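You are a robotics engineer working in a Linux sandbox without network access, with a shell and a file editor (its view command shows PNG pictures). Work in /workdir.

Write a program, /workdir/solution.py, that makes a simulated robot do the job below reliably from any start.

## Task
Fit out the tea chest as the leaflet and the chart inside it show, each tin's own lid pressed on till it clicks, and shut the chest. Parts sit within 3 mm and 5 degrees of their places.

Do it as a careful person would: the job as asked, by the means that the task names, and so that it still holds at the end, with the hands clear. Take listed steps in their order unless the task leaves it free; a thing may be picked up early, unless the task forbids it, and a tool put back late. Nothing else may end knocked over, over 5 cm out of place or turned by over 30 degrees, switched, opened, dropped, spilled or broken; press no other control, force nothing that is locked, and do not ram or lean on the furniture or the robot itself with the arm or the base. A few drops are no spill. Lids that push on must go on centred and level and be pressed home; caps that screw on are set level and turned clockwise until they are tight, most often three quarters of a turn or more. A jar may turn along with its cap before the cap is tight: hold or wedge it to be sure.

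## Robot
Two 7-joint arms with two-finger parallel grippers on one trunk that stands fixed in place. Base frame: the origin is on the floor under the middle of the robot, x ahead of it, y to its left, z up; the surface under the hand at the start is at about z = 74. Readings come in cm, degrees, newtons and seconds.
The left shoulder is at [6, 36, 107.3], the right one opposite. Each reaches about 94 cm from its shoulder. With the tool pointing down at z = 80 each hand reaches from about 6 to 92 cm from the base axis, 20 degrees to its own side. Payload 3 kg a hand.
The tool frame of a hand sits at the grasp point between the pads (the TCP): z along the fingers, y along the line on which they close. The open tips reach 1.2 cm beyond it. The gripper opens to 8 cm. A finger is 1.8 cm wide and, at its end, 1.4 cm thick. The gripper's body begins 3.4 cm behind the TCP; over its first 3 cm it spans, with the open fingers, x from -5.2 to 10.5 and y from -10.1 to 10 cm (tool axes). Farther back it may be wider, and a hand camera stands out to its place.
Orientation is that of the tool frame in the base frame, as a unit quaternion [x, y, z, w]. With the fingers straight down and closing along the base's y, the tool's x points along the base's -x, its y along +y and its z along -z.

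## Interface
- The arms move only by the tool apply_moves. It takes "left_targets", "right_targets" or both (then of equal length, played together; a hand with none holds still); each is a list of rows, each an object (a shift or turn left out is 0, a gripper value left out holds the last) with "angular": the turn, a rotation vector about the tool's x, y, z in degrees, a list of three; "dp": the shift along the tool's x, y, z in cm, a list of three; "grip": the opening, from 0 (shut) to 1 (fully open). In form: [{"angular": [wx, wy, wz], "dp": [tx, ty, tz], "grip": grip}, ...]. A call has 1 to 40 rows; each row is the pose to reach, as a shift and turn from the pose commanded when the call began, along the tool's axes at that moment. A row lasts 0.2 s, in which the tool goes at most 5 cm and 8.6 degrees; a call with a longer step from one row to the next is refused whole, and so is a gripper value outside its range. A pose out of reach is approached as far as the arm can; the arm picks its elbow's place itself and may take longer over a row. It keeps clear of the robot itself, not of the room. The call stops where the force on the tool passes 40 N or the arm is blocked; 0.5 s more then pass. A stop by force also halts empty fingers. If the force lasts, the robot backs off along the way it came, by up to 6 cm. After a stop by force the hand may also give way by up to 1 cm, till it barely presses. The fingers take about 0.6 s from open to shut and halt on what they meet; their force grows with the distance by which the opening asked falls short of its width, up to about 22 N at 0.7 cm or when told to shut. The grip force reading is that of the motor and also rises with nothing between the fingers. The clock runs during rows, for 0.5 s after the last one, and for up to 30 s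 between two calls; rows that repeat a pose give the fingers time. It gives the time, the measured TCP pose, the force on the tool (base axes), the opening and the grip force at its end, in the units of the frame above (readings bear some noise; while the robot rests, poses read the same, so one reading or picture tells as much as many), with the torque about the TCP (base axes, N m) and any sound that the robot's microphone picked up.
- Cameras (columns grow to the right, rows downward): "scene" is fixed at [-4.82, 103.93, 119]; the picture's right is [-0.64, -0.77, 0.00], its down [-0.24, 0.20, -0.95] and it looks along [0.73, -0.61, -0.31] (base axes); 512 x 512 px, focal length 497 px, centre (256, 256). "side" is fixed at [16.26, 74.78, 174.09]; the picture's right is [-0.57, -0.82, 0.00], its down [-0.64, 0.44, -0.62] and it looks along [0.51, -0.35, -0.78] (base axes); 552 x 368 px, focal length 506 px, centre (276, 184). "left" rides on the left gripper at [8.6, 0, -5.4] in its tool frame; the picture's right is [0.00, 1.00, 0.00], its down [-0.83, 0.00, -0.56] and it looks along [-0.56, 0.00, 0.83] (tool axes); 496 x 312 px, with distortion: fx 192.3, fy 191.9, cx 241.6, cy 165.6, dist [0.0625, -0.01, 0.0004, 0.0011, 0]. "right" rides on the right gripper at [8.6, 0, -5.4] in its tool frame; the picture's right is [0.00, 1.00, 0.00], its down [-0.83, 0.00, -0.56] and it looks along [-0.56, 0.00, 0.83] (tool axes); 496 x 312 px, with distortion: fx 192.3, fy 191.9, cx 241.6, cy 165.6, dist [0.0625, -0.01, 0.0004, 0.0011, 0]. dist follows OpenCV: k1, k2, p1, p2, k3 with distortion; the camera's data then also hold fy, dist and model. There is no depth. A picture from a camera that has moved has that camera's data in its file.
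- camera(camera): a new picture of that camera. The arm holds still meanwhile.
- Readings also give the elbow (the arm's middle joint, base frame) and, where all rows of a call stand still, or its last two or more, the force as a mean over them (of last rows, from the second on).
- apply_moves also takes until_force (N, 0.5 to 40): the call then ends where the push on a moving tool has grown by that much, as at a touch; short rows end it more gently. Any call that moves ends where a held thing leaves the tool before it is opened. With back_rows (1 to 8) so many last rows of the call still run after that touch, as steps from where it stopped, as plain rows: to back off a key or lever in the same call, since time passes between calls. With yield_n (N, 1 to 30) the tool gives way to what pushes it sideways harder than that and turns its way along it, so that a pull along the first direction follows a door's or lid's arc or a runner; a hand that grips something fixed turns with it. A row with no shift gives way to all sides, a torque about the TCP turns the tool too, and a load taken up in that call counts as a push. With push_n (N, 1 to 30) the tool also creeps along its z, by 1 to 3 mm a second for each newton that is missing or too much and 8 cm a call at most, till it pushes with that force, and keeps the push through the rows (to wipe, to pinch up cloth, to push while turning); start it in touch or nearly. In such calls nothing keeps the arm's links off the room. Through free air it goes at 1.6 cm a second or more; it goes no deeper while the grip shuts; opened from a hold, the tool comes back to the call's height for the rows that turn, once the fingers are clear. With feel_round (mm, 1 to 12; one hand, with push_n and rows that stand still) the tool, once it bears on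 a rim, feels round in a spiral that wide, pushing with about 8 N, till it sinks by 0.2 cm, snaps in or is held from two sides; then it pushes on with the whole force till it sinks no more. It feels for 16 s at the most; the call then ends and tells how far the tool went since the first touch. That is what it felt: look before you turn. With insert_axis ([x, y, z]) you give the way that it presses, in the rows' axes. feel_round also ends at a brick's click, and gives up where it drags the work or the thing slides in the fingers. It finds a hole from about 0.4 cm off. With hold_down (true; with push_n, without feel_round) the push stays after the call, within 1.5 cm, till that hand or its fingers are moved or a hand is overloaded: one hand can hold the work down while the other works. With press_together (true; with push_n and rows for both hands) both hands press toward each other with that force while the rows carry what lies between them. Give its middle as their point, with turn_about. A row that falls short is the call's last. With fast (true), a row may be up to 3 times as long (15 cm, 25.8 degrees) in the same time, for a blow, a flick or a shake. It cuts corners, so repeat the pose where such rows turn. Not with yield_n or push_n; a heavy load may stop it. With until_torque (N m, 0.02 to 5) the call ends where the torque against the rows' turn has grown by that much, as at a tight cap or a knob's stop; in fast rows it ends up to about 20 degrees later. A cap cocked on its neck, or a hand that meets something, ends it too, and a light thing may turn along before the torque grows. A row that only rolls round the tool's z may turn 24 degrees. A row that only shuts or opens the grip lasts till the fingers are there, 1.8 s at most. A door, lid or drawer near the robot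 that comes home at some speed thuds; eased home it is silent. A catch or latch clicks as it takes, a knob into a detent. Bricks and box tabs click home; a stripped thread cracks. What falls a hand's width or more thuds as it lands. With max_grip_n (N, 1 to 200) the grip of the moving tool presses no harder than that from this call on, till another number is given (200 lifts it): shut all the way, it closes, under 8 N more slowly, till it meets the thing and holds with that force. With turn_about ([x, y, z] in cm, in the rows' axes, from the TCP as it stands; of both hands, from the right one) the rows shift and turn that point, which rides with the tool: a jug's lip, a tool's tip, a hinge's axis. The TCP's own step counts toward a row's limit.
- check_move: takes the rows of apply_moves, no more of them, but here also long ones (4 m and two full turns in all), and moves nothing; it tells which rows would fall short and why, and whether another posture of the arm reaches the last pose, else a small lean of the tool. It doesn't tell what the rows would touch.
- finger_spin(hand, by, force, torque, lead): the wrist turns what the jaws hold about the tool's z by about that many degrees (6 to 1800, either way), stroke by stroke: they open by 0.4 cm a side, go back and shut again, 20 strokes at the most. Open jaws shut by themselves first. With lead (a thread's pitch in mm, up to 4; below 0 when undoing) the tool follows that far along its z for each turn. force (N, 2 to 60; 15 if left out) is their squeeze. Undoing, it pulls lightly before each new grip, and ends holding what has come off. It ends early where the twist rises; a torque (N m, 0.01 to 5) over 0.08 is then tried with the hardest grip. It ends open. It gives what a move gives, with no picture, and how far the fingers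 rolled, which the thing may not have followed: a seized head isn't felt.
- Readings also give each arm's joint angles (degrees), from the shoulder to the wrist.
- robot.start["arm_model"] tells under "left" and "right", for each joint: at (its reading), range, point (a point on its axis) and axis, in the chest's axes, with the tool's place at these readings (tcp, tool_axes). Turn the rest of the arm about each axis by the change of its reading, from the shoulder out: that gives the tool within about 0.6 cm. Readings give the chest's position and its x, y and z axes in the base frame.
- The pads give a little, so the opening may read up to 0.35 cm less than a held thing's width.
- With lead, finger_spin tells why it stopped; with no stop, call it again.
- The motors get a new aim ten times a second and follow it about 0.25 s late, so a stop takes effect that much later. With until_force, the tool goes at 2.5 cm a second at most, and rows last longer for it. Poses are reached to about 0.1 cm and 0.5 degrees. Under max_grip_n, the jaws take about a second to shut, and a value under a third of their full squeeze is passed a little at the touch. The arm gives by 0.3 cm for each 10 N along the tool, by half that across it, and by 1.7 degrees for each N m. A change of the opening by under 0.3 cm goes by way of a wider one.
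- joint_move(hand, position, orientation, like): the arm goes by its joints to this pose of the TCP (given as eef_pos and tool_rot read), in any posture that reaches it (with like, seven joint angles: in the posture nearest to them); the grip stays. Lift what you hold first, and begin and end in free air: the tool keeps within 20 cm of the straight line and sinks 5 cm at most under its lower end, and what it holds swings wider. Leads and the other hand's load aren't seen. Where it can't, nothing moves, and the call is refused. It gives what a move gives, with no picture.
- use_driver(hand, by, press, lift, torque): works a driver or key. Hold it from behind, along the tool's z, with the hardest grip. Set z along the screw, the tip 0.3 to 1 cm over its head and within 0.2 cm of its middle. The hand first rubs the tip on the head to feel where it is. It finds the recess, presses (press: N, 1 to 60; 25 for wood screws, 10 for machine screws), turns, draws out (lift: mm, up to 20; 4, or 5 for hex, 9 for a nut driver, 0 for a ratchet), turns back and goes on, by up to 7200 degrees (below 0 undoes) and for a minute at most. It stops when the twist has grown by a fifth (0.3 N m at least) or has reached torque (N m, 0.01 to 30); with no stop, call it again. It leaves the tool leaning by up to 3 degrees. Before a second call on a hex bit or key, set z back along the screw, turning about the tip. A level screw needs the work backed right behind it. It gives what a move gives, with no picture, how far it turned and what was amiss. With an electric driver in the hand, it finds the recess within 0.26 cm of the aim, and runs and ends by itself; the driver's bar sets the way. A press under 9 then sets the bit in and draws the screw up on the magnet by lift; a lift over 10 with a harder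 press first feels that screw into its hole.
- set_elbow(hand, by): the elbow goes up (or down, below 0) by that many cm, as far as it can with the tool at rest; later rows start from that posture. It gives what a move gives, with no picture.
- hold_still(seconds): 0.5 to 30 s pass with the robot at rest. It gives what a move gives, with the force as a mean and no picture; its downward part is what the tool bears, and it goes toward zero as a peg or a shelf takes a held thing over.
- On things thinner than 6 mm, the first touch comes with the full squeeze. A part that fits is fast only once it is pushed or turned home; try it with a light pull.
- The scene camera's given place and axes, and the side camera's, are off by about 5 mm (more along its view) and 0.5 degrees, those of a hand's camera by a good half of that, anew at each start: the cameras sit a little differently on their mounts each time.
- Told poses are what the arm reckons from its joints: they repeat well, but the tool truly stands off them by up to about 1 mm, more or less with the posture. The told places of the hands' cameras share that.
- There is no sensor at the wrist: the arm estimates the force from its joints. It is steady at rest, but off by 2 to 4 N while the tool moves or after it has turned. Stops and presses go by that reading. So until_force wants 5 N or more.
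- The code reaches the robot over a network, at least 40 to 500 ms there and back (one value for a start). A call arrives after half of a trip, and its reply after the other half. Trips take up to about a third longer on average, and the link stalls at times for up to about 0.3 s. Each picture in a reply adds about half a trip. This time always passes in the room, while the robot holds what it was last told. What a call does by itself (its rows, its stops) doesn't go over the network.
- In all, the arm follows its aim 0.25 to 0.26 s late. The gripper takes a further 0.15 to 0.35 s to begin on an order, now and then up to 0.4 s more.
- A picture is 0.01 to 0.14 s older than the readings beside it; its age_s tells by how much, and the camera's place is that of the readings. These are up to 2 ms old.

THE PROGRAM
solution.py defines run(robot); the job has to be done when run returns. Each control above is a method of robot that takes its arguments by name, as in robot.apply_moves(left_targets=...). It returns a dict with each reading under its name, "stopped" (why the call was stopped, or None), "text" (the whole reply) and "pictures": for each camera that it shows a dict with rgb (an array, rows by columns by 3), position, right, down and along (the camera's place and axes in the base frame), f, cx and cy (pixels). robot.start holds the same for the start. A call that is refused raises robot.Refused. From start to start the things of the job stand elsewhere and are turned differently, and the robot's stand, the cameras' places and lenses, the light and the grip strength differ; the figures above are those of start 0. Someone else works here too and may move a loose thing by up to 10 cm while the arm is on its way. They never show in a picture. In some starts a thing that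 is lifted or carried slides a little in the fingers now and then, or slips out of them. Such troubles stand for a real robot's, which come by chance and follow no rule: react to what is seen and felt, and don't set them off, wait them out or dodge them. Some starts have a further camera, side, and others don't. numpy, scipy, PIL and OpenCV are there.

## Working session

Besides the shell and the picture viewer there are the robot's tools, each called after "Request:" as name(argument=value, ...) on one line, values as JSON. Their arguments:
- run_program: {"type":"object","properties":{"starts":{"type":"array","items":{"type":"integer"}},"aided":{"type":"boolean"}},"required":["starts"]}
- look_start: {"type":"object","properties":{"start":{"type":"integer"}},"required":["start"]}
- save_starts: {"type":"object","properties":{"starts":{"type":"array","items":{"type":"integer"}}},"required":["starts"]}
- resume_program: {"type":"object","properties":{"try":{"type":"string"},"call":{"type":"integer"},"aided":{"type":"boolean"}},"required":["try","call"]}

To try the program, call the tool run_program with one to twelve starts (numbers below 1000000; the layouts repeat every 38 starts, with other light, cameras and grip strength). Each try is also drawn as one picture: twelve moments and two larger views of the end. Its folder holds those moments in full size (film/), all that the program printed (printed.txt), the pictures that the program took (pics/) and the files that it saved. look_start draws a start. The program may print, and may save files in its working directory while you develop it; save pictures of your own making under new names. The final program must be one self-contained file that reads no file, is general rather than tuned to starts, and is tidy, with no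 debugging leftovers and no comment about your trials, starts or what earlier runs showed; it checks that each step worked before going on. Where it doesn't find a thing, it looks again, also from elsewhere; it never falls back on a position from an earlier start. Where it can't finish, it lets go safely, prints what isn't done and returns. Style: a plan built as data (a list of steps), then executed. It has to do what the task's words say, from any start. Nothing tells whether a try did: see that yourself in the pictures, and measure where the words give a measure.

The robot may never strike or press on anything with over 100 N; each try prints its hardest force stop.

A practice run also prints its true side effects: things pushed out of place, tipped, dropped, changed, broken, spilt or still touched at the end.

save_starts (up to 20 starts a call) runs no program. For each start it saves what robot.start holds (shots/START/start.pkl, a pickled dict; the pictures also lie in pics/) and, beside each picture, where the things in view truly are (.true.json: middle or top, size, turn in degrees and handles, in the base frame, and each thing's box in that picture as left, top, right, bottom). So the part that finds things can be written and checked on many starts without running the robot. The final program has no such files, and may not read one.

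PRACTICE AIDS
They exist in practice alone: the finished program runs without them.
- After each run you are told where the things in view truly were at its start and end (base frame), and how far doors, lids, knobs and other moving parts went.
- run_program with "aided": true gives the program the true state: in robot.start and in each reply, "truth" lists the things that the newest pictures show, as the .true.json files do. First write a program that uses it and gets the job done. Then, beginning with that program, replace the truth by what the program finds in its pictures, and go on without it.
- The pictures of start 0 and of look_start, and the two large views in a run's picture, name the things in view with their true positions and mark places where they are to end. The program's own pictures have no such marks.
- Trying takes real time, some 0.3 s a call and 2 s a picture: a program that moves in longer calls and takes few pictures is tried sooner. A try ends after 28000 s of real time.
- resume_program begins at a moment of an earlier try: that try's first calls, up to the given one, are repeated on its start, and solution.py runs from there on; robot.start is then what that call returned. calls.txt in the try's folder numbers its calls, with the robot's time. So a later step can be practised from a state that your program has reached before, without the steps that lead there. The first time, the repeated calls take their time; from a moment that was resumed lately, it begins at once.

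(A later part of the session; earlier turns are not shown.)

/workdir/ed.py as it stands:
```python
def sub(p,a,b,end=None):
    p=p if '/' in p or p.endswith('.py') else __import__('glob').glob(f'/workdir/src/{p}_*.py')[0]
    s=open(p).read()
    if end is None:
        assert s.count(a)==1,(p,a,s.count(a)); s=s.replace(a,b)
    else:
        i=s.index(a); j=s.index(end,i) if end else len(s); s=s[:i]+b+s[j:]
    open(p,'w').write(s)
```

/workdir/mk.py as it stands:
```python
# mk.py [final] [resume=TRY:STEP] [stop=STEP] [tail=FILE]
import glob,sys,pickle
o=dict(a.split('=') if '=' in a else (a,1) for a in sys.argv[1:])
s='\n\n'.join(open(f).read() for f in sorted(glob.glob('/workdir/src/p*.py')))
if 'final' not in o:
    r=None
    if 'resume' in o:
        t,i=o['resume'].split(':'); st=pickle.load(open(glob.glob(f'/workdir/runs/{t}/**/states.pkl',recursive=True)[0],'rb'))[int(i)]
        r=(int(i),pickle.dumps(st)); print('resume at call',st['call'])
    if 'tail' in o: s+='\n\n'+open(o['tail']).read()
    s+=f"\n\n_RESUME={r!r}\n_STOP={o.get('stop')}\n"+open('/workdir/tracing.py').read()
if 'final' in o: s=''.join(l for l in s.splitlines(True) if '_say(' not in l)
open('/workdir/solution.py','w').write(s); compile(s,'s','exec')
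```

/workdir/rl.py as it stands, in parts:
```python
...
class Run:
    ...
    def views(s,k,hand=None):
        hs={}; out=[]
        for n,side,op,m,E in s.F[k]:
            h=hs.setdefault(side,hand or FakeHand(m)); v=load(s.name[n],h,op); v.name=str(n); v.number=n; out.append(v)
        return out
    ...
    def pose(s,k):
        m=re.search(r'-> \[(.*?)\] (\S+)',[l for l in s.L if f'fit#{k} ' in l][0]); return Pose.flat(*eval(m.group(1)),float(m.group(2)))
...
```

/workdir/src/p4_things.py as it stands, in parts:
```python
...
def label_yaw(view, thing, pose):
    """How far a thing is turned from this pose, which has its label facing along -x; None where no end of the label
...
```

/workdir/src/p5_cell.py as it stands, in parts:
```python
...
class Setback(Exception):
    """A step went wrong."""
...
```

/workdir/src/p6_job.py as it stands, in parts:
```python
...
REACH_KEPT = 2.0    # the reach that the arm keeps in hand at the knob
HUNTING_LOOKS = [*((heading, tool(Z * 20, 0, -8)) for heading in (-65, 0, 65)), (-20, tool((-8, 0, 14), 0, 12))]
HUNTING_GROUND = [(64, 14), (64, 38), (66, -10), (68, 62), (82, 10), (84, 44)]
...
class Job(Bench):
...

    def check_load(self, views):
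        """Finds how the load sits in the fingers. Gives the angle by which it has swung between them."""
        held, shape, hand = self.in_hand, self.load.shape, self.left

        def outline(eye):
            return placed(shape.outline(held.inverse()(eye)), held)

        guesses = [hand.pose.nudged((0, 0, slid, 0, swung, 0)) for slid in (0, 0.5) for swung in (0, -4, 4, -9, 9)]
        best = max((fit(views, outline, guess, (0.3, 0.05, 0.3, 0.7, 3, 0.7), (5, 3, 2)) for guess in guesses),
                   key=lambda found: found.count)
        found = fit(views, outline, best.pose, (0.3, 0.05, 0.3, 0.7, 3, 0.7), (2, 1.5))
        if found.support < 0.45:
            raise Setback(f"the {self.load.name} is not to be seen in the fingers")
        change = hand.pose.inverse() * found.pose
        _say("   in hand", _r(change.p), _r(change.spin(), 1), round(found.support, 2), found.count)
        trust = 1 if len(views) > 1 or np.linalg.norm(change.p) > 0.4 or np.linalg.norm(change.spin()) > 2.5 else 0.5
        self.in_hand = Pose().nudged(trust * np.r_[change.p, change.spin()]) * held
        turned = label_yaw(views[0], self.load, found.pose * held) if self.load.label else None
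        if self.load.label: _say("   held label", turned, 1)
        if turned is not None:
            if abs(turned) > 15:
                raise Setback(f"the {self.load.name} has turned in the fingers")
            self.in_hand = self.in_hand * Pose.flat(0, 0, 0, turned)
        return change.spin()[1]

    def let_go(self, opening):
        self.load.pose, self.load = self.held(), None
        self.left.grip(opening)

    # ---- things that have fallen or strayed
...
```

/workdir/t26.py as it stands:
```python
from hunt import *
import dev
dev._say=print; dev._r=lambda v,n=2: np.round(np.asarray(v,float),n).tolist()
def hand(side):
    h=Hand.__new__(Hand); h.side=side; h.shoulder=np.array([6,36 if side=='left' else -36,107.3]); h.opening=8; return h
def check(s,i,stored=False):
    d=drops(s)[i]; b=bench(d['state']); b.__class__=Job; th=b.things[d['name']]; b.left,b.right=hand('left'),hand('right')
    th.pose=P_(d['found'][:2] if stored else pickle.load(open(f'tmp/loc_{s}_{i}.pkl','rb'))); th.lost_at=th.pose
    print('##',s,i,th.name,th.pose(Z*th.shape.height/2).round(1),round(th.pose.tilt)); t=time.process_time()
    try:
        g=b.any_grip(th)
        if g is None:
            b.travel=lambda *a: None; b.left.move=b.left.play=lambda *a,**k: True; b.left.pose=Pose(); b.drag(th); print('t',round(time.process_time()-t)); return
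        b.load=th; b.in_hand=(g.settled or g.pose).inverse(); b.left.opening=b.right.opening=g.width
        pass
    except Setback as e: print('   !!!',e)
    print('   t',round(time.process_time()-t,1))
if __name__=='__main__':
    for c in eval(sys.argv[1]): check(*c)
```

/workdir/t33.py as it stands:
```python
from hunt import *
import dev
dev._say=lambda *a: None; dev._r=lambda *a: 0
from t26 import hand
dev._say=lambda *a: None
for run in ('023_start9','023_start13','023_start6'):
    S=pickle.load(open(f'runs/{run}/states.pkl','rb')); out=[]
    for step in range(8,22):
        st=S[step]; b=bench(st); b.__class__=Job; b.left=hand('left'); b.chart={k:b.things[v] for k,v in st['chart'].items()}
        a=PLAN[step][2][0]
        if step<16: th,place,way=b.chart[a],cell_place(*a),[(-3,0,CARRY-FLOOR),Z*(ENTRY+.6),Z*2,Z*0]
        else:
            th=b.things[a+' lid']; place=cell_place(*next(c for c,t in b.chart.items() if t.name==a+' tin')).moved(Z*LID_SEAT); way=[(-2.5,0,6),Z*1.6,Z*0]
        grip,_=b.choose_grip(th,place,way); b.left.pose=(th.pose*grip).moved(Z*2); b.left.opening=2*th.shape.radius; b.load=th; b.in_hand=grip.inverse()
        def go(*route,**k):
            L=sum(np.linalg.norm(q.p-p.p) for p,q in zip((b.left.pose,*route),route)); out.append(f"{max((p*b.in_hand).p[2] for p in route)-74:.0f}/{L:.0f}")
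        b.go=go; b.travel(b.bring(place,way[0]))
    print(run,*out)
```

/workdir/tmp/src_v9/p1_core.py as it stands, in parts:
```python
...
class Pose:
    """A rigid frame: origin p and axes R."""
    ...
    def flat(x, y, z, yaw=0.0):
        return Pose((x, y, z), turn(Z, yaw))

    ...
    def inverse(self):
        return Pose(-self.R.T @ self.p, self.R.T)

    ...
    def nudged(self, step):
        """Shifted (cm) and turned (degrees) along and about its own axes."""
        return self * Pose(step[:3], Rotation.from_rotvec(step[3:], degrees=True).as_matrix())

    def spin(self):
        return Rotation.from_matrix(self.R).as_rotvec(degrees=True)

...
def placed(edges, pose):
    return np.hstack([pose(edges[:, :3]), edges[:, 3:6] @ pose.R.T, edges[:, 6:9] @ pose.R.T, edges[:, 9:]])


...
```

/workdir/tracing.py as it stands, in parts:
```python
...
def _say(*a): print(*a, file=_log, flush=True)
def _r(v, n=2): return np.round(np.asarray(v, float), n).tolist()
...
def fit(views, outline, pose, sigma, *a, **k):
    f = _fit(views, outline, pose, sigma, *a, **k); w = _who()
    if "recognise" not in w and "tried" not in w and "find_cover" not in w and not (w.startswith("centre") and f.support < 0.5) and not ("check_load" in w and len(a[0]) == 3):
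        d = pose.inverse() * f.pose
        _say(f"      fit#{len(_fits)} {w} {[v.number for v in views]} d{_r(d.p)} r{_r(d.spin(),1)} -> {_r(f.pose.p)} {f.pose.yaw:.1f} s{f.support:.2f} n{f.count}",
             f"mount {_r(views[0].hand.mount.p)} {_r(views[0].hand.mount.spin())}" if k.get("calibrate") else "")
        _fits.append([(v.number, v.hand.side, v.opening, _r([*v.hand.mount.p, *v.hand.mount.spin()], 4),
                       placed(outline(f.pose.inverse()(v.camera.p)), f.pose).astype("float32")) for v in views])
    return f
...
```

```bash
cd /workdir && python - <<'E'
from ed import sub
sub('p6','    def check_load(self, views):','''    def check_load(self, views):
        """Finds how the load sits in the fingers. Gives the angle by which it has swung between them."""
        held, thing, hand = self.in_hand, self.load, self.left

        def outline(eye):
            return placed(thing.shape.outline(held.inverse()(eye)), held)

        def best(guesses, spans=(8, 5, 3, 2)):
            return max((fit(views, outline, guess, (0.3, 0.12, 0.3, 0.7, 3, 0.7), spans) for guess in guesses),
                       key=lambda found: found.count)

        found = best(hand.pose.nudged((0, 0, slid, 0, swung, 0)) for slid in (0, 0.5) for swung in (0, -4, 4, -9, 9))
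        found = best([found.pose * Pose(0.12 * way) for way in (0 * X, X, -X, Y, -Y, Z, -Z)])
        found = best([found.pose], (2, 1.5))
        if found.support < 0.45:
            raise Setback(f"the {thing.name} is not to be seen in the fingers")
        change = hand.pose.inverse() * found.pose
        _say("   in hand", _r(change.p), _r(change.spin(), 1), round(found.support, 2), found.count)
        clear = len(views) > 1 or np.linalg.norm(change.p) > 0.4 or np.linalg.norm(change.spin()) > 2.5
        self.in_hand = Pose().nudged((1 if clear else SINGLE_VIEW) * np.r_[change.p, change.spin()]) * held
        turned = label_yaw(views[0], thing, found.pose * held) if thing.label else None
        if thing.label: _say("   held label", turned, 1)
        if turned is not None:
            if abs(turned) > 15:
                raise Setback(f"the {thing.name} has turned in the fingers")
            self.in_hand = self.in_hand * Pose.flat(0, 0, 0, turned)
        return change.spin()[1]

''','    def let_go')
sub('p6','HUNTING_LOOKS = ','''SINGLE_VIEW = np.array([0.5, 1, 0.5, 1, 0.5, 0.5])      # how far one view is trusted, along and about the tool's axes
HUNTING_LOOKS = ''')
sub('tracing.py','''not ("check_load" in w and len(a[0]) == 3)''','''not (w.startswith("best<check_load") and len(a[0]) > 2)''')
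E
python mk.py && python t33.py
```

```text
023_start9 9/17 9/43 9/55 9/66 9/19 9/44 9/41 9/47 12/49 12/53 12/31 12/57 12/42 12/27
023_start13 9/19 9/44 9/44 9/58 9/17 9/43 9/39 9/47 12/61 12/59 12/27 12/64 12/43 12/38
023_start6 9/33 9/42 9/59 9/70 9/19 9/45 9/41 9/53 12/48 12/52 12/29 12/57 12/41 12/27
```

Request:
run_program(starts=[16,14])

```text
start 16: the program ran to its end; ended at 1080 s after 544 calls; force stops 0; side effects: none; picture: runs/035_start16/film.png
truly, at the start (base frame, cm): tea chest middle [69.6, 27.7, 76.7], turned -89.0 degrees; long divider middle [88.0, -2.6, 76.9], turned -83.0 degrees; short divider middle [82.2, 4.2, 76.9], turned -83.0 degrees; short divider middle [83.9, -10.7, 76.9], turned -83.0 degrees; short divider middle [78.1, -3.8, 76.9], turned -83.0 degrees; green tea tin middle [73.0, 49.4, 78.0], turned -104.0 degrees; red tea tin middle [64.0, 66.6, 78.0], turned -90.0 degrees; yellow tea tin middle [82.0, 58.0, 78.0], turned -76.0 degrees; blue tea tin middle [64.0, 49.4, 78.0], turned -104.0 degrees; white tea tin middle [73.0, 66.6, 78.0], turned -90.0 degrees; purple tea tin middle [64.0, 58.0, 78.0], turned -76.0 degrees; tea infuser middle [82.0, 66.6, 78.2], turned 180.0 degrees; small honey jar middle [73.0, 58.0, 78.1], turned -90.0 degrees; green tin lid middle [71.4, -4.6, 75.6], turned -173.0 degrees; red tin lid middle [63.9, -14.7, 75.6], turned -173.0 degrees; yellow tin lid middle [61.8, 3.5, 75.6], turned -173.0 degrees
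truly, at the end (base frame, cm): tea chest middle [69.6, 27.6, 76.7], turned -89.0 degrees; long divider middle [69.6, 27.6, 77.0], turned -89.0 degrees; short divider middle [69.5, 33.9, 77.0], turned 1.0 degrees; short divider middle [69.6, 27.7, 77.0], turned 1.0 degrees; short divider middle [69.8, 21.5, 77.0], turned 1.0 degrees; green tea tin middle [72.6, 36.9, 78.1], turned -88.0 degrees; red tea tin middle [72.8, 30.8, 78.1], turned -90.0 degrees; yellow tea tin middle [72.8, 24.5, 78.1], turned -90.0 degrees; blue tea tin middle [66.4, 36.9, 78.1], turned -88.0 degrees; white tea tin middle [66.6, 30.6, 78.1], turned -89.0 degrees; purple tea tin middle [66.7, 24.4, 78.1], turned -88.0 degrees; tea infuser middle [73.1, 18.2, 78.3], turned 152.0 degrees; small honey jar middle [66.9, 18.2, 78.2], turned -91.0 degrees; green tin lid middle [72.6, 36.9, 80.9], turned -126.0 degrees; red tin lid middle [72.8, 30.8, 80.9], turned 153.0 degrees; yellow tin lid middle [72.8, 24.5, 80.9], turned 146.0 degrees
Trying to fit the third short divider: the third short divider is not where it was.
Trying to press the red lid on: the red lid is not where it was.
Trying to press the yellow lid on: the yellow lid did not click.
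Trying to press the yellow lid on: the yellow lid did not click.
Trying to press the purple lid on: the purple tin has turned in the fingers.
The tea chest is fitted out and shut.

start 14: the program ran to its end; ended at 846 s after 444 calls; force stops 0; side effects: none; picture: runs/035_start14/film.png
truly, at the start (base frame, cm): tea chest middle [75.3, 30.1, 76.7], turned -91.0 degrees; long divider middle [87.6, -6.3, 76.9], turned -99.0 degrees; short divider middle [83.8, 1.9, 76.9], turned -99.0 degrees; short divider middle [81.6, -12.9, 76.9], turned -99.0 degrees; short divider middle [77.8, -4.8, 76.9], turned -99.0 degrees; green tea tin middle [73.2, 51.2, 78.0], turned -102.0 degrees; red tea tin middle [63.6, 68.0, 78.0], turned -88.0 degrees; yellow tea tin middle [81.9, 60.1, 78.0], turned -74.0 degrees; blue tea tin middle [64.2, 50.8, 78.0], turned -102.0 degrees; white tea tin middle [72.6, 68.3, 78.0], turned -88.0 degrees; purple tea tin middle [63.9, 59.4, 78.0], turned -74.0 degrees; tea infuser middle [81.6, 68.7, 78.2], turned -178.0 degrees; small honey jar middle [72.9, 59.7, 78.1], turned -88.0 degrees; green tin lid middle [71.1, -3.8, 75.6], turned 171.0 degrees; red tin lid middle [61.3, -11.6, 75.6], turned 171.0 degrees; yellow tin lid middle [64.0, 6.6, 75.6], turned 171.0 degrees
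truly, at the end (base frame, cm): tea chest middle [75.3, 29.9, 76.7], turned -91.0 degrees; long divider middle [75.3, 29.9, 77.0], turned -91.0 degrees; short divider middle [75.5, 36.1, 77.0], turned -2.0 degrees; short divider middle [75.3, 29.9, 77.0], turned -2.0 degrees; short divider middle [75.2, 23.7, 77.0], turned -1.0 degrees; green tea tin middle [78.6, 39.1, 78.1], turned -90.0 degrees; red tea tin middle [78.6, 32.9, 78.1], turned -93.0 degrees; yellow tea tin middle [78.4, 26.8, 78.1], turned -90.0 degrees; blue tea tin middle [72.5, 39.3, 78.1], turned -90.0 degrees; white tea tin middle [72.3, 33.1, 78.1], turned -92.0 degrees; purple tea tin middle [72.2, 26.9, 78.1], turned -91.0 degrees; tea infuser middle [78.2, 20.5, 78.3], turned 150.0 degrees; small honey jar middle [72.0, 20.7, 78.2], turned -94.0 degrees; green tin lid middle [78.6, 39.1, 80.9], turned -143.0 degrees; red tin lid middle [78.6, 32.9, 80.9], turned 138.0 degrees; yellow tin lid middle [78.4, 26.8, 80.9], turned -138.0 degrees
Trying to press the purple lid on: the purple lid is not where it was.
The tea chest is fitted out and shut.
```

```bash
cd /workdir; wc -l src/*.py; cat runs/035_start16/log.txt | head -200
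```

```text
  315 src/p1_core.py
   79 src/p2_hand.py
  355 src/p3_shapes.py
  155 src/p4_things.py
  305 src/p5_cell.py
  653 src/p6_job.py
   46 src/p9_plan.py
 1908 total
=== step 0 after call 0: find the chest and the parts, and read the chart
  1 r find_chest<look_round<carry_out n5  p[35.0, -19.0, 104.9] c h0 F[1.2, -0.6, 0.1] w8.0 : [-5.2, -42.19, 137.43]  
  2 l find_chest<look_round<carry_out n5  p[62.0, 58.0, 103.1] c h-0 F[-2.0, 0.4, 0.4] w8.0   
  3 l look find_chest<look_round<carry_out
  4 l find_chest<look_round<carry_out n5  p[62.1, 39.9, 102.9] c h0 F[-0.9, 0.6, 1.4] w8.0   
  5 l look find_chest<look_round<carry_out
  6 l find_chest<look_round<carry_out n5  p[62.0, 22.1, 103.0] c h0 F[-1.4, 1.4, -0.2] w8.0   
  7 l look find_chest<look_round<carry_out
  8 l find_chest<look_round<carry_out n5  p[61.9, 3.9, 103.0] c h-0 F[-1.2, 0.7, 1.5] w8.0   
  9 l look find_chest<look_round<carry_out
      fit#0 search_chest<find_chest<look_round [3, 5, 7, 9] d[-0.22, -0.02, 0.12] r[0.0, 0.0, 1.3] -> [69.45, 27.65, 74.12] 1.3 s0.85 n1036 
      fit#1 search_chest<find_chest<look_round [3, 5, 7, 9] d[-0.13, 0.02, 0.1] r[0.0, 0.0, 0.1] -> [73.2, 27.68, 74.1] 0.1 s0.26 n309 
      fit#2 search_chest<find_chest<look_round [3, 5, 7, 9] d[0.29, 0.58, -0.26] r[0.0, 0.0, -0.5] -> [64.96, 57.25, 73.74] -0.5 s0.11 n108 
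      fit#3 search_chest<find_chest<look_round [3, 5, 7, 9] d[-0.14, -0.47, 0.12] r[0.0, 0.0, 1.3] -> [69.53, 24.19, 74.12] 1.3 s0.39 n488 
      fit#4 find_chest<look_round<carry_out [3, 5, 7, 9] d[0.06, -0.07, 0.02] r[0.0, 0.0, -0.0] -> [69.51, 27.58, 74.14] 1.3 s0.84 n1034 mount [-0.01, -0.02, 0.04] [-0.14, -0.09, 0.0]
 10 l travel<look_from<calibrate n6  p[63.6, 23.4, 94.0] c[-5.97, -4.01, 19.89] h46 F[-1.1, -0.9, 3.0] w8.0   
 11 l look look_from<calibrate<look_round
      fit#5 calibrate<look_round<carry_out [3, 5, 7, 9, 11] d[0.02, 0.04, 0.01] r[0.0, 0.0, 0.0] -> [69.53, 27.62, 74.15] 1.3 s0.83 n1267 mount [0.05, -0.01, 0.03] [-0.15, -0.1, -0.0]
      fit#6 check_chest<calibrate<look_round [11] d[0.0, -0.01, -0.0] r[0.0, 0.0, 0.1] -> [69.53, 27.61, 74.15] 1.4 s0.79 n232 
 12 l travel<look_from<calibrate n6  p[61.5, 27.4, 93.2] c[-8.02, 0.01, 19.01] h1 F[-0.7, -1.7, 2.0] w8.0   
 13 l look look_from<calibrate<look_round
      fit#7 calibrate<look_round<carry_out [3, 5, 7, 9, 11, 13] d[-0.01, 0.0, -0.01] r[0.0, 0.0, -0.1] -> [69.52, 27.61, 74.14] 1.3 s0.83 n1445 mount [0.05, -0.04, 0.04] [-0.18, -0.12, -0.0]
      fit#8 check_chest<calibrate<look_round [13] d[0.01, -0.01, -0.0] r[0.0, 0.0, 0.0] -> [69.53, 27.6, 74.14] 1.3 s0.83 n179 
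 14 l travel<look_from<calibrate n5  p[61.5, 27.4, 85.2] c[-8.08, -0.05, 11.02] h2 F[-1.5, 0.1, 1.4] w8.0   
 15 l look look_from<calibrate<look_round
      fit#9 calibrate<look_round<carry_out [3, 5, 7, 9, 11, 13, 15] d[0.01, 0.08, -0.25] r[0.0, 0.0, 0.0] -> [69.54, 27.68, 73.88] 1.3 s0.81 n1634 mount [0.09, -0.09, 0.26] [-0.1, -0.08, -0.02]
      fit#10 check_chest<calibrate<look_round [15] d[-0.0, 0.14, -0.0] r[0.0, 0.0, -0.2] -> [69.54, 27.82, 73.88] 1.1 s0.79 n213 
 16 l travel<look_from<calibrate n7  p[64.5, 32.7, 89.8] c[-4.9, 4.98, 15.91] h-44 F[-0.4, -0.1, -0.2] w8.0   
 17 l look look_from<calibrate<look_round
      fit#11 calibrate<look_round<carry_out [3, 5, 7, 9, 11, 13, 15, 17] d[-0.04, -0.17, -0.08] r[0.0, 0.0, 0.2] -> [69.5, 27.64, 73.81] 1.3 s0.81 n1820 mount [0.08, -0.19, 0.33] [-0.16, -0.11, -0.02]
      fit#12 check_chest<calibrate<look_round [17] d[-0.01, -0.01, 0.03] r[0.0, 0.0, 0.0] -> [69.49, 27.64, 73.84] 1.3 s0.79 n195 
 18 l travel<look_from<calibrate n6  p[64.4, 30.6, 87.8] c[-4.99, 3.04, 13.99] h-88 F[2.5, 2.0, -0.2] w8.0   
 19 l look look_from<calibrate<look_round
      fit#13 calibrate<look_round<carry_out [3, 5, 7, 9, 11, 13, 15, 17, 19] d[-0.02, 0.01, -0.01] r[0.0, 0.0, -0.0] -> [69.48, 27.65, 73.8] 1.3 s0.80 n1908 mount [0.09, -0.21, 0.33] [-0.14, -0.12, -0.02]
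      fit#14 check_chest<calibrate<look_round [19] d[-0.05, -0.05, 0.05] r[0.0, 0.0, 0.3] -> [69.42, 27.6, 73.85] 1.6 s0.78 n99 
 20 l travel<calibrate<look_round n13  p[68.5, 27.5, 82.2] c[-0.95, -0.04, 8.45] h1 F[-0.5, 0.9, 1.4] w0.44   
 21 l calibrate<look_round<carry_out n11 {'until_force': 7} p[68.4, 27.5, 77.0] c[-1.06, -0.05, 3.24] h1 F[-0.7, -1.5, 0.1] w0.44   
 22 l calibrate<look_round<carry_out n14 {'until_force': 5} p[68.4, 27.6, 76.1] c[-1.07, -0.01, 2.29] h1 F[0.4, -0.1, 0.5] w0.44  stopped in row 9 (left hand): F 
      fit#15 calibrate<look_round<carry_out [3, 5, 7, 9, 11, 13, 15, 17, 19] d[0.06, 0.05, 0.0] r[0.0, 0.0, -0.3] -> [69.49, 27.65, 73.89] 1.3 s0.80 n1914 mount [0.1, -0.15, 0.25] [-0.12, -0.13, -0.02]
 23 l travel<look_from<sweep n11  p[56.0, -2.0, 94.0] c[-14.12, -29.3, 20.12] h0 F[0.5, 0.7, 2.4] w7.98   
 24 l look look_from<sweep<look_round
 25 l travel<look_from<sweep n7  p[56.0, 26.0, 93.9] c[-13.5, -1.34, 20.04] h0 F[0.4, -0.4, 0.5] w7.98   
 26 l look look_from<sweep<look_round
 27 l travel<look_from<sweep n7  p[56.1, 50.0, 94.1] c[-12.89, 22.65, 20.24] h-0 F[0.2, -0.4, 0.2] w7.98   
 28 l look look_from<sweep<look_round
 29 l travel<look_from<sweep n4  p[55.9, 64.0, 94.1] c[-12.69, 36.67, 20.17] h0 F[0.3, -0.9, 0.0] w7.98   
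 30 l look look_from<sweep<look_round
      fit#16 find_tray<look_round<carry_out [3, 5, 7, 9, 24, 26, 28, 30] d[0.14, -0.24, 0.0] r[0.0, 0.0, 0.7] -> [74.17, -4.22, 73.89] 6.7 s0.66 n1359 
      fit#17 find_tray<look_round<carry_out [3, 5, 7, 9, 24, 26, 28, 30] d[-0.27, 0.17, 0.0] r[0.0, 0.0, 0.1] -> [68.4, 30.51, 73.89] 0.1 s0.33 n1069 
      fit#18 find_tray<look_round<carry_out [3, 5, 7, 9, 24, 26, 28, 30] d[-0.31, 0.02, 0.0] r[0.0, 0.0, 0.2] -> [68.36, 74.35, 73.89] 0.2 s0.22 n418 
      fit#19 find_tray<look_round<carry_out [3, 5, 7, 9, 24, 26, 28, 30] d[-0.28, 0.04, 0.0] r[0.0, 0.0, 0.8] -> [76.05, -3.99, 73.89] 6.8 s0.34 n699 
    cpu 7.6
{(0, 0): 'green tin', (0, 1): 'red tin', (0, 2): 'yellow tin', (0, 3): 'infuser', (1, 0): 'blue tin', (1, 1): 'white tin', (1, 2): 'purple tin', (1, 3): 'honey jar'}
{'long divider': [87.8, -2.6, 74.8], 'first short divider': [77.8, -3.8, 74.8], 'second short divider': [82.0, 4.2, 74.8], 'third short divider': [83.7, -10.7, 74.8], 'green tin': [73.1, 49.2, 74.8], 'red tin': [64.0, 66.6, 74.8], 'yellow tin': [82.0, 57.9, 74.8], 'blue tin': [64.0, 49.1, 74.8], 'white tin': [73.0, 66.6, 74.8], 'purple tin': [64.1, 58.0, 74.8], 'honey jar': [72.9, 57.9, 74.8], 'infuser': [82.0, 66.5, 74.8], 'green lid': [71.3, -4.6, 74.8], 'red lid': [63.8, -14.7, 74.8], 'yellow lid': [61.7, 3.5, 74.8], 'blue lid': [72.3, -13.7, 74.8], 'white lid': [62.7, -5.6, 74.8], 'purple lid': [70.2, 4.5, 74.8]}
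=== step 1 after call 30: have the chest within reach
    cpu 0.0
=== step 2 after call 30: draw the tray of dividers within reach
 31 l travel<slide_tray<draw_tray n9  p[59.4, 31.4, 91.8] c[-9.98, 3.95, 17.91] h-39 F[1.9, 1.7, -0.7] w7.98   
 32 r slide_tray<draw_tray<carry_out n17  p[78.2, -6.5, 80.0] c[7.9, -34.31, 6.14] h97 F[-0.2, -0.9, 0.7] w3.26 : [35.81, -24.61, 114.4]  
 33 r settle<slide_tray<draw_tray n1  p[78.1, -6.4, 79.6] c[7.78, -34.27, 5.72] h97 F[-0.4, -0.9, 0.0] w3.26 : [35.81, -24.61, 114.19]  
 34 r settle<slide_tray<draw_tray n1  p[78.2, -6.3, 79.6] c[7.9, -34.14, 5.69] h97 F[-0.2, -1.0, -0.2] w3.26 : [35.9, -24.61, 114.02]  
 35 r slide_tray<draw_tray<carry_out n7 {'until_force': 7} p[78.1, -6.3, 76.4] c[7.86, -34.18, 2.5] h97 F[-0.2, 1.0, 0.1] w3.26 : [36.21, -24.49, 111.99]  
 36 r grip<slide_tray<draw_tray n1  p[78.1, -6.4, 76.4] c[7.86, -34.2, 2.47] h97 F[0.7, 1.0, 0.1] w2.29 : [36.2, -24.6, 112.21]  
 37 r slide_tray<draw_tray<carry_out n19  p[65.2, -11.4, 76.4] c[-5.24, -38.92, 2.5] h97 F[-0.4, 1.3, -1.3] w2.29 : [31.61, -26.3, 125.1]  
 38 r grip<slide_tray<draw_tray n1  p[65.2, -11.4, 76.5] c[-5.25, -38.9, 2.58] h96 F[-0.9, 1.5, 0.7] w3.29 : [31.61, -26.21, 125.1]  
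 39 r slide_tray<draw_tray<carry_out n18  p[35.0, -19.0, 104.9] c[-35.55, -45.88, 31.01] h0 F[-0.6, 0.9, -0.1] w3.29 : [-6.3, -40.21, 137.3]  
 40 l travel<look_from<slide_tray n9  p[55.5, -3.8, 94.0] c[-14.74, -31.09, 20.09] h-18 F[0.7, 2.8, -1.6] w7.98   
 41 l look look_from<slide_tray<draw_tray
      fit#20 slide_tray<draw_tray<carry_out [41] d[0.12, -0.07, 0.0] r[0.0, 0.0, -0.3] -> [61.32, -9.27, 73.89] 6.4 s0.80 n111 
    cpu 0.6
=== step 3 after call 41: fit the long divider
 42 l travel<look_from<take_divider n5  p[70.6, -4.3, 86.9] c[0.35, -31.94, 12.98] h-34 F[0.3, 1.2, 0.0] w7.98   
 43 l look look_from<take_divider<fit_divider
      fit#21 take_divider<fit_divider<carry_out [43] d[-0.32, -0.07, 0.0] r[0.0, 0.0, 0.0] -> [74.66, -7.83, 74.79] 6.4 s0.85 n96 
 44 l travel<look_from<take_divider n8  p[74.5, -6.1, 81.8] c[4.21, -33.9, 7.89] h-84 F[1.5, 0.9, -1.6] w2.81   
 45 l look look_from<take_divider<fit_divider
      fit#22 take_divider<fit_divider<carry_out [43, 45] d[-0.01, -0.01, 0.0] r[0.0, 0.0, 0.1] -> [74.65, -7.84, 74.79] 6.5 s0.86 n176 
 46 l take_divider<fit_divider<carry_out n1  p[74.5, -6.1, 80.8] c[4.25, -33.9, 6.86] h-83 F[2.7, 1.6, -0.3] w2.81   
 47 l pick<take_divider<fit_divider n5 {'until_force': 7} p[74.4, -6.2, 78.2] c[4.15, -33.94, 4.31] h-84 F[2.2, -1.9, -0.4] w2.81   
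 48 l grip<seize<pick n1  p[74.5, -6.2, 78.2] c[4.19, -33.93, 4.35] h-84 F[2.4, 0.9, -0.3] w0.56   
 49 l pick<take_divider<fit_divider n3  p[74.4, -6.2, 80.2] c[4.13, -33.91, 6.31] h-84 F[1.2, 0.7, -2.3] w0.56   
 50 l travel<fit_divider<carry_out n22  p[68.4, 29.3, 83.5] c[-1.05, 1.65, 9.65] h-89 F[-0.6, -0.2, -1.7] w0.56   
 51 r fit_divider<carry_out n13  p[54.6, 21.2, 84.8] c[-15.0, -6.14, 10.93] h16 F[-0.2, 0.2, 0.0] w0.0 : [27.19, -17.3, 123.59]  
 52 l look watch_divider<start_divider<fit_divider
 53 r look watch_divider<start_divider<fit_divider
      fit#23 check_chest<watch_divider<start_divider [52] d[-0.12, -0.0, 0.06] r[0.0, 0.0, 0.1] -> [69.36, 27.65, 73.95] 1.5 s1.00 n78 
      fit#24 watch_divider<start_divider<fit_divider [53] d[0.0, 0.0, 0.0] r[0.0, 0.0, 0.0] -> [69.36, 27.65, 73.89] 1.5 s0.77 n112 mount [-0.04, 0.28, -0.17] [-0.01, -0.03, 0.13]
      fit#25 best<check_load<watch_divider [52, 53] d[0.0, 0.0, 0.0] r[-0.0, -0.0, 0.0] -> [68.22, 29.3, 83.57] 90.9 s0.81 n116 
   in hand [0.03, -0.18, -0.04] [-0.2, 0.5, 0.3] 0.81 116
 54 l start_divider<fit_divider<carry_out n3  p[69.5, 29.3, 83.5] c[0.19, 1.62, 9.64] h-89 F[0.9, -0.3, -0.6] w0.56   
 55 l settle<start_divider<fit_divider n1  p[69.5, 29.3, 83.5] c[0.19, 1.67, 9.6] h-89 F[0.3, 0.4, -1.3] w0.56   
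 56 l start_divider<fit_divider<carry_out n25 {'until_force': 14} p[69.5, 29.4, 81.5] c[0.17, 1.73, 7.65] h-89 F[-0.9, -2.0, 2.2] w0.56   
 57 l look watch_divider<start_divider<fit_divider
 58 r look watch_divider<start_divider<fit_divider
      fit#26 check_chest<watch_divider<start_divider [57] d[-0.04, 0.07, 0.06] r[0.0, 0.0, -0.2] -> [69.32, 27.72, 73.95] 1.2 s0.94 n63 
      fit#27 watch_divider<start_divider<fit_divider [58] d[0.0, 0.0, 0.0] r[0.0, 0.0, 0.0] -> [69.32, 27.72, 73.89] 1.2 s0.72 n107 mount [0.05, 0.31, -0.18] [0.12, -0.14, 0.29]
      fit#28 best<check_load<watch_divider [57, 58] d[0.0, 0.0, -0.0] r[-0.1, 0.0, 0.0] -> [69.5, 29.43, 81.48] 91.5 s0.81 n130 
   in hand [0.06, 0.01, 0.05] [-0.4, -0.2, -0.0] 0.81 130
 59 l fit_divider<carry_out n17 {'until_force': 18} p[69.5, 29.3, 78.4] c[0.19, 1.6, 4.46] h-89 F[1.3, 0.9, -0.7] w0.56  stopped in row 17 (left hand): F 
 60 l grip<let_go<fit_divider n1  p[69.5, 29.3, 78.3] c[0.19, 1.6, 4.45] h-89 F[0.9, 1.2, -0.7] w2.16   
 61 l fit_divider<carry_out n5  p[67.5, 29.3, 83.3] c[-1.77, 1.59, 9.42] h-89 F[1.8, -0.1, -1.8] w2.16   
 62 r park_right<fit_divider<carry_out n13  p[34.9, -19.1, 104.8] c[-35.39, -46.02, 30.92] h-0 F[1.2, 0.9, -0.9] w0.0 : [-6.71, -39.61, 137.2]  
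    cpu 1.4
=== step 4 after call 62: fit the second short divider
 63 l travel<look_from<take_divider n8  p[64.8, 2.9, 86.9] c[-5.01, -24.73, 13.05] h-33 F[-1.9, -0.7, -0.2] w8.0   
 64 l look look_from<take_divider<fit_divider
      fit#29 take_divider<fit_divider<carry_out [64] d[-0.39, -0.05, 0.0] r[0.0, 0.0, 0.2] -> [68.78, -0.93, 74.79] 6.6 s0.90 n63 
 65 l travel<look_from<take_divider n8  p[68.5, 0.9, 81.8] c[-1.36, -26.8, 7.88] h-83 F[0.2, 0.7, -1.6] w2.82   
 66 l look look_from<take_divider<fit_divider
      fit#30 take_divider<fit_divider<carry_out [64, 66] d[-0.08, 0.04, 0.0] r[0.0, 0.0, -0.0] -> [68.69, -0.9, 74.79] 6.6 s0.94 n134 
 67 l take_divider<fit_divider<carry_out n1  p[68.4, 1.1, 80.7] c[-1.49, -26.63, 6.85] h-83 F[0.6, 0.9, -1.5] w2.82   
 68 l pick<take_divider<fit_divider n5 {'until_force': 7} p[68.4, 1.1, 78.2] c[-1.45, -26.55, 4.3] h-83 F[0.1, -2.0, 1.0] w2.82   
 69 l grip<seize<pick n1  p[68.5, 1.2, 78.2] c[-1.42, -26.54, 4.32] h-83 F[0.8, -1.3, 0.5] w0.56   
 70 l pick<take_divider<fit_divider n3  p[68.4, 1.1, 80.3] c[-1.45, -26.61, 6.39] h-83 F[0.6, 0.1, -1.6] w0.56   
 71 l travel<fit_divider<carry_out n21  p[66.0, 33.9, 83.6] c[-3.15, 6.25, 9.7] h1 F[-1.4, -2.5, 1.9] w0.56   
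 72 r fit_divider<carry_out n13  p[62.4, 16.7, 84.7] c[-7.16, -10.86, 10.84] h66 F[0.2, -0.7, -0.6] w7.99 : [28.41, -17.91, 122.82]  
 73 l look watch_divider<start_divider<fit_divider
 74 r look watch_divider<start_divider<fit_divider
      fit#31 check_chest<watch_divider<start_divider [73] d[0.17, 0.01, -0.01] r[0.0, 0.0, -0.0] -> [69.49, 27.72, 73.88] 1.2 s0.70 n148 
      fit#32 watch_divider<start_divider<fit_divider [74] d[0.0, 0.0, 0.0] r[0.0, 0.0, 0.0] -> [69.49, 27.72, 73.89] 1.2 s0.78 n219 mount [0.08, 0.38, -0.01] [0.12, -0.2, 0.11]
      fit#33 best<check_load<watch_divider [73, 74] d[-0.0, -0.0, 0.0] r[-0.0, 0.1, 0.0] -> [65.91, 33.71, 83.56] -178.6 s0.84 n100 
   in hand [0.14, -0.19, -0.01] [-0.0, 0.9, -0.0] 0.84 100
 75 l start_divider<fit_divider<carry_out n5  p[67.3, 34.0, 83.3] c[-2.1, 6.37, 9.42] h1 F[-2.5, -2.5, 2.7] w0.56   
 76 l start_divider<fit_divider<carry_out n32 {'until_force': 14} p[67.4, 34.0, 81.6] c[-1.98, 6.36, 7.76] h1 F[-1.1, -1.4, 0.3] w0.56   
 77 l look watch_divider<start_divider<fit_divider
 78 r look watch_divider<start_divider<fit_divider
      fit#34 check_chest<watch_divider<start_divider [77] d[-0.02, 0.01, -0.04] r[0.0, 0.0, -0.1] -> [69.47, 27.73, 73.85] 1.1 s0.64 n105 
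      fit#35 watch_divider<start_divider<fit_divider [78] d[0.0, 0.0, 0.0] r[0.0, 0.0, 0.0] -> [69.47, 27.73, 73.89] 1.1 s0.77 n203 mount [0.12, 0.37, -0.01] [0.07, -0.23, 0.17]
      fit#36 best<check_load<watch_divider [77, 78] d[0.0, -0.0, 0.0] r[-0.0, -0.0, 0.0] -> [67.31, 34.08, 81.72] -178.5 s0.66 n82 
   in hand [0.04, 0.04, -0.09] [-0.2, -0.7, -0.2] 0.66 82
 79 l fit_divider<carry_out n17 {'until_force': 18} p[67.4, 34.0, 78.3] c[-1.93, 6.31, 4.38] h1 F[-3.2, -1.8, 16.4] w0.56   
 80 l grip<let_go<fit_divider n1  p[67.4, 34.0, 78.3] c[-1.93, 6.32, 4.38] h1 F[-0.5, -1.2, 0.3] w2.16   
 81 l fit_divider<carry_out n5  p[65.3, 34.1, 82.4] c[-4.04, 6.41, 8.5] h1 F[0.8, -0.4, -0.3] w2.16   
 82 r park_right<fit_divider<carry_out n13  p[34.9, -18.9, 105.0] c[-35.48, -45.97, 31.15] h0 F[0.0, 1.9, 0.5] w7.99 : [-6.49, -39.8, 137.2]  
    cpu 1.4
=== step 5 after call 82: fit the third short divider
 83 l travel<look_from<take_divider n13  p[66.4, -12.2, 86.9] c[-3.8, -39.88, 13.04] h-34 F[1.3, 2.2, 0.1] w7.96   
 84 l look look_from<take_divider<fit_divider
      fit#37 take_divider<fit_divider<carry_out [84] d[0.19, -0.23, 0.0] r[0.0, 0.0, -0.3] -> [71.05, -15.95, 74.79] 6.1 s0.41 n29 
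 85 l travel<look_from<take_divider n8  p[70.8, -14.0, 81.8] c[0.52, -41.76, 7.95] h-84 F[2.2, 1.1, -1.0] w2.79   
 86 l look look_from<take_divider<fit_divider
      fit#38 take_divider<fit_divider<carry_out [84, 86] d[0.02, -0.02, 0.0] r[0.0, 0.0, -0.0] -> [71.08, -15.96, 74.79] 6.1 s0.48 n68 
!!! setback the third short divider is not where it was
    cpu 0.2
 87 l get_clear<stand_back<recover n4  p[70.8, -14.0, 85.7] c[0.56, -41.71, 11.85] h-84 F[3.6, 1.7, -1.7] w2.79   
 88 l travel<look_from<sweep n19  p[62.1, 57.9, 102.8] c[-6.79, 30.28, 28.96] h0 F[0.1, 1.0, -0.1] w7.97   
 89 l look look_from<sweep<survey
 90 l travel<look_from<sweep n5  p[61.9, 40.2, 103.0] c[-7.36, 12.58, 29.12] h-0 F[1.1, 0.4, 0.0] w7.97   
 91 l look look_from<sweep<survey
 92 l travel<look_from<sweep n5  p[62.0, 22.0, 103.0] c[-7.59, -5.6, 29.06] h0 F[0.1, 0.7, 1.2] w7.97   
 93 l look look_from<sweep<survey
 94 l travel<look_from<sweep n5  p[62.1, 4.2, 103.1] c[-7.87, -23.42, 29.19] h0 F[1.1, 1.1, 0.2] w7.97   
 95 l look look_from<sweep<survey
      fit#39 survey<recover<carry_out [89, 91, 93, 95] d[0.01, -0.08, 0.0] r[0.0, 0.0, 0.1] -> [69.49, 27.66, 73.89] 1.3 s0.89 n1362 
 96 l travel<look_from<sweep n4  p[56.0, -2.1, 94.0] c[-14.15, -29.47, 20.08] h0 F[-0.3, -0.4, 1.0] w7.97   
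 97 l look look_from<sweep<survey
 98 l travel<look_from<sweep n8  p[56.1, 26.0, 94.1] c[-13.4, -1.41, 20.21] h-0 F[0.6, -1.1, -0.6] w7.97   
 99 l look look_from<sweep<survey
100 l travel<look_from<sweep n7  p[56.0, 50.0, 94.1] c[-12.99, 22.68, 20.17] h-0 F[1.3, -0.7, -0.3] w7.97   
101 l look look_from<sweep<survey
102 l travel<look_from<sweep n4  p[56.0, 63.8, 94.2] c[-12.71, 36.43, 20.32] h0 F[0.6, 0.0, -0.3] w7.97   
103 l look look_from<sweep<survey
      fit#40 find_tray<survey<recover [89, 91, 93, 95, 97, 99, 101, 103] d[-0.38, -0.02, 0.0] r[0.0, 0.0, 0.5] -> [60.95, -9.32, 73.89] 6.5 s0.70 n406 
      fit#41 find_tray<survey<recover [89, 91, 93, 95, 97, 99, 101, 103] d[-0.11, 0.04, 0.0] r[0.0, 0.0, 0.4] -> [58.54, -9.58, 73.89] 6.4 s0.39 n209 
      fit#42 find_tray<survey<recover [89, 91, 93, 95, 97, 99, 101, 103] d[0.01, -0.01, 0.0] r[0.0, 0.0, 0.2] -> [67.0, -8.61, 73.89] 6.2 s0.31 n246 
      fit#43 find_tray<survey<recover [89, 91, 93, 95, 97, 99, 101, 103] d[-0.06, -0.06, 0.0] r[0.0, 0.0, 0.5] -> [54.94, -9.99, 73.89] 6.5 s0.31 n149 
=== step 5 after call 103: fit the third short divider
104 l travel<look_from<look_over n20  p[66.3, -12.1, 93.9] c[-4.08, -39.68, 20.01] h-65 F[2.3, 1.3, -0.9] w7.97   
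105 l look look_from<look_over<hunt
106 l travel<look_from<look_over n9  p[66.3, -12.2, 93.7] c[-4.02, -39.75, 19.81] h-0 F[-0.2, -0.5, 0.5] w7.97   
107 l look look_from<look_over<hunt
108 l travel<look_from<look_over n9  p[66.3, -12.2, 93.9] c[-4.03, -39.8, 20.01] h65 F[-1.3, 0.9, 1.2] w7.97   
109 l look look_from<look_over<hunt
110 l travel<look_from<look_over n11  p[63.6, -13.2, 87.9] c[-6.79, -40.71, 14.01] h-20 F[0.4, 1.0, -1.4] w7.97   
111 l look look_from<look_over<hunt
   hunt third short divider [71.0, -16.0, 74.0] [70.4, -15.8, 76.8] 1 7 0.66
112 l travel<look_from<take_divider n2  p[65.9, -12.3, 86.9] c[-4.45, -39.89, 12.97] h-33 F[1.4, 1.2, -0.9] w7.97   
113 l look look_from<take_divider<fit_divider
      fit#44 take_divider<fit_divider<carry_out [113] d[-0.07, 0.05, 0.0] r[0.0, 0.0, 0.0] -> [70.38, -15.7, 74.79] 6.8 s0.94 n66 
114 l travel<look_from<take_divider n8  p[70.2, -13.7, 81.9] c[-0.2, -41.38, 8.01] h-83 F[1.2, 0.5, -1.3] w2.82   
115 l look look_from<take_divider<fit_divider
      fit#45 take_divider<fit_divider<carry_out [113, 115] d[-0.05, 0.01, 0.0] r[0.0, 0.0, -0.1] -> [70.33, -15.7, 74.79] 6.8 s0.96 n137 
116 l take_divider<fit_divider<carry_out n2  p[70.1, -13.7, 80.6] c[-0.3, -41.34, 6.69] h-83 F[2.5, 0.1, -1.2] w2.82   
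117 l pick<take_divider<fit_divider n5 {'until_force': 7} p[70.1, -13.7, 78.3] c[-0.29, -41.4, 4.41] h-83 F[-0.1, 0.7, 2.5] w2.82   
118 l grip<seize<pick n1  p[70.1, -13.7, 78.3] c[-0.31, -41.4, 4.38] h-83 F[-0.2, 0.1, -0.3] w0.56   
119 l pick<take_divider<fit_divider n3  p[70.1, -13.7, 80.3] c[-0.32, -41.39, 6.38] h-83 F[-0.1, 0.3, -1.5] w0.56   
120 l travel<fit_divider<carry_out n21  p[66.4, 27.6, 83.5] c[-3.14, 0.02, 9.61] h1 F[-1.6, -0.3, 1.2] w0.56   
121 r fit_divider<carry_out n13  p[63.0, 10.4, 84.8] c[-6.91, -17.16, 10.88] h66 F[-0.8, 0.2, 0.1] w7.99 : [27.3, -19.19, 125.5]  
122 l look watch_divider<start_divider<fit_divider
123 r look watch_divider<start_divider<fit_divider
      fit#46 check_chest<watch_divider<start_divider [122] d[-0.04, 0.08, 0.01] r[0.0, 0.0, -0.0] -> [69.44, 27.74, 73.9] 1.2 s0.73 n187 
      fit#47 watch_divider<start_divider<fit_divider [123] d[0.0, 0.0, 0.0] r[0.0, 0.0, 0.0] -> [69.44, 27.74, 73.89] 1.2 s0.72 n190 mount [0.1, 0.37, -0.15] [0.08, -0.1, 0.04]
      fit#48 best<check_load<watch_divider [122, 123] d[0.0, 0.0, 0.0] r[0.0, -0.0, -0.0] -> [66.21, 27.46, 83.57] -178.5 s0.81 n100 
   in hand [0.12, -0.15, -0.1] [0.2, -0.3, -0.1] 0.81 100
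124 l start_divider<fit_divider<carry_out n4  p[67.5, 27.8, 83.4] c[-1.93, 0.13, 9.5] h1 F[-2.5, -1.1, 0.9] w0.56   
125 l start_divider<fit_divider<carry_out n33 {'until_force': 14} p[67.4, 27.8, 81.6] c[-1.99, 0.13, 7.74] h1 F[0.0, 0.3, 0.6] w0.56   
126 l look watch_divider<start_divider<fit_divider
127 r look watch_divider<start_divider<fit_divider
      fit#49 check_chest<watch_divider<start_divider [126] d[-0.04, 0.02, -0.02] r[0.0, 0.0, -0.1] -> [69.4, 27.76, 73.87] 1.2 s0.73 n148 
      fit#50 watch_divider<start_divider<fit_divider [127] d[0.0, 0.0, 0.0] r[0.0, 0.0, 0.0] -> [69.4, 27.76, 73.89] 1.2 s0.69 n178 mount [0.13, 0.41, -0.15] [0.18, -0.12, 0.05]
```

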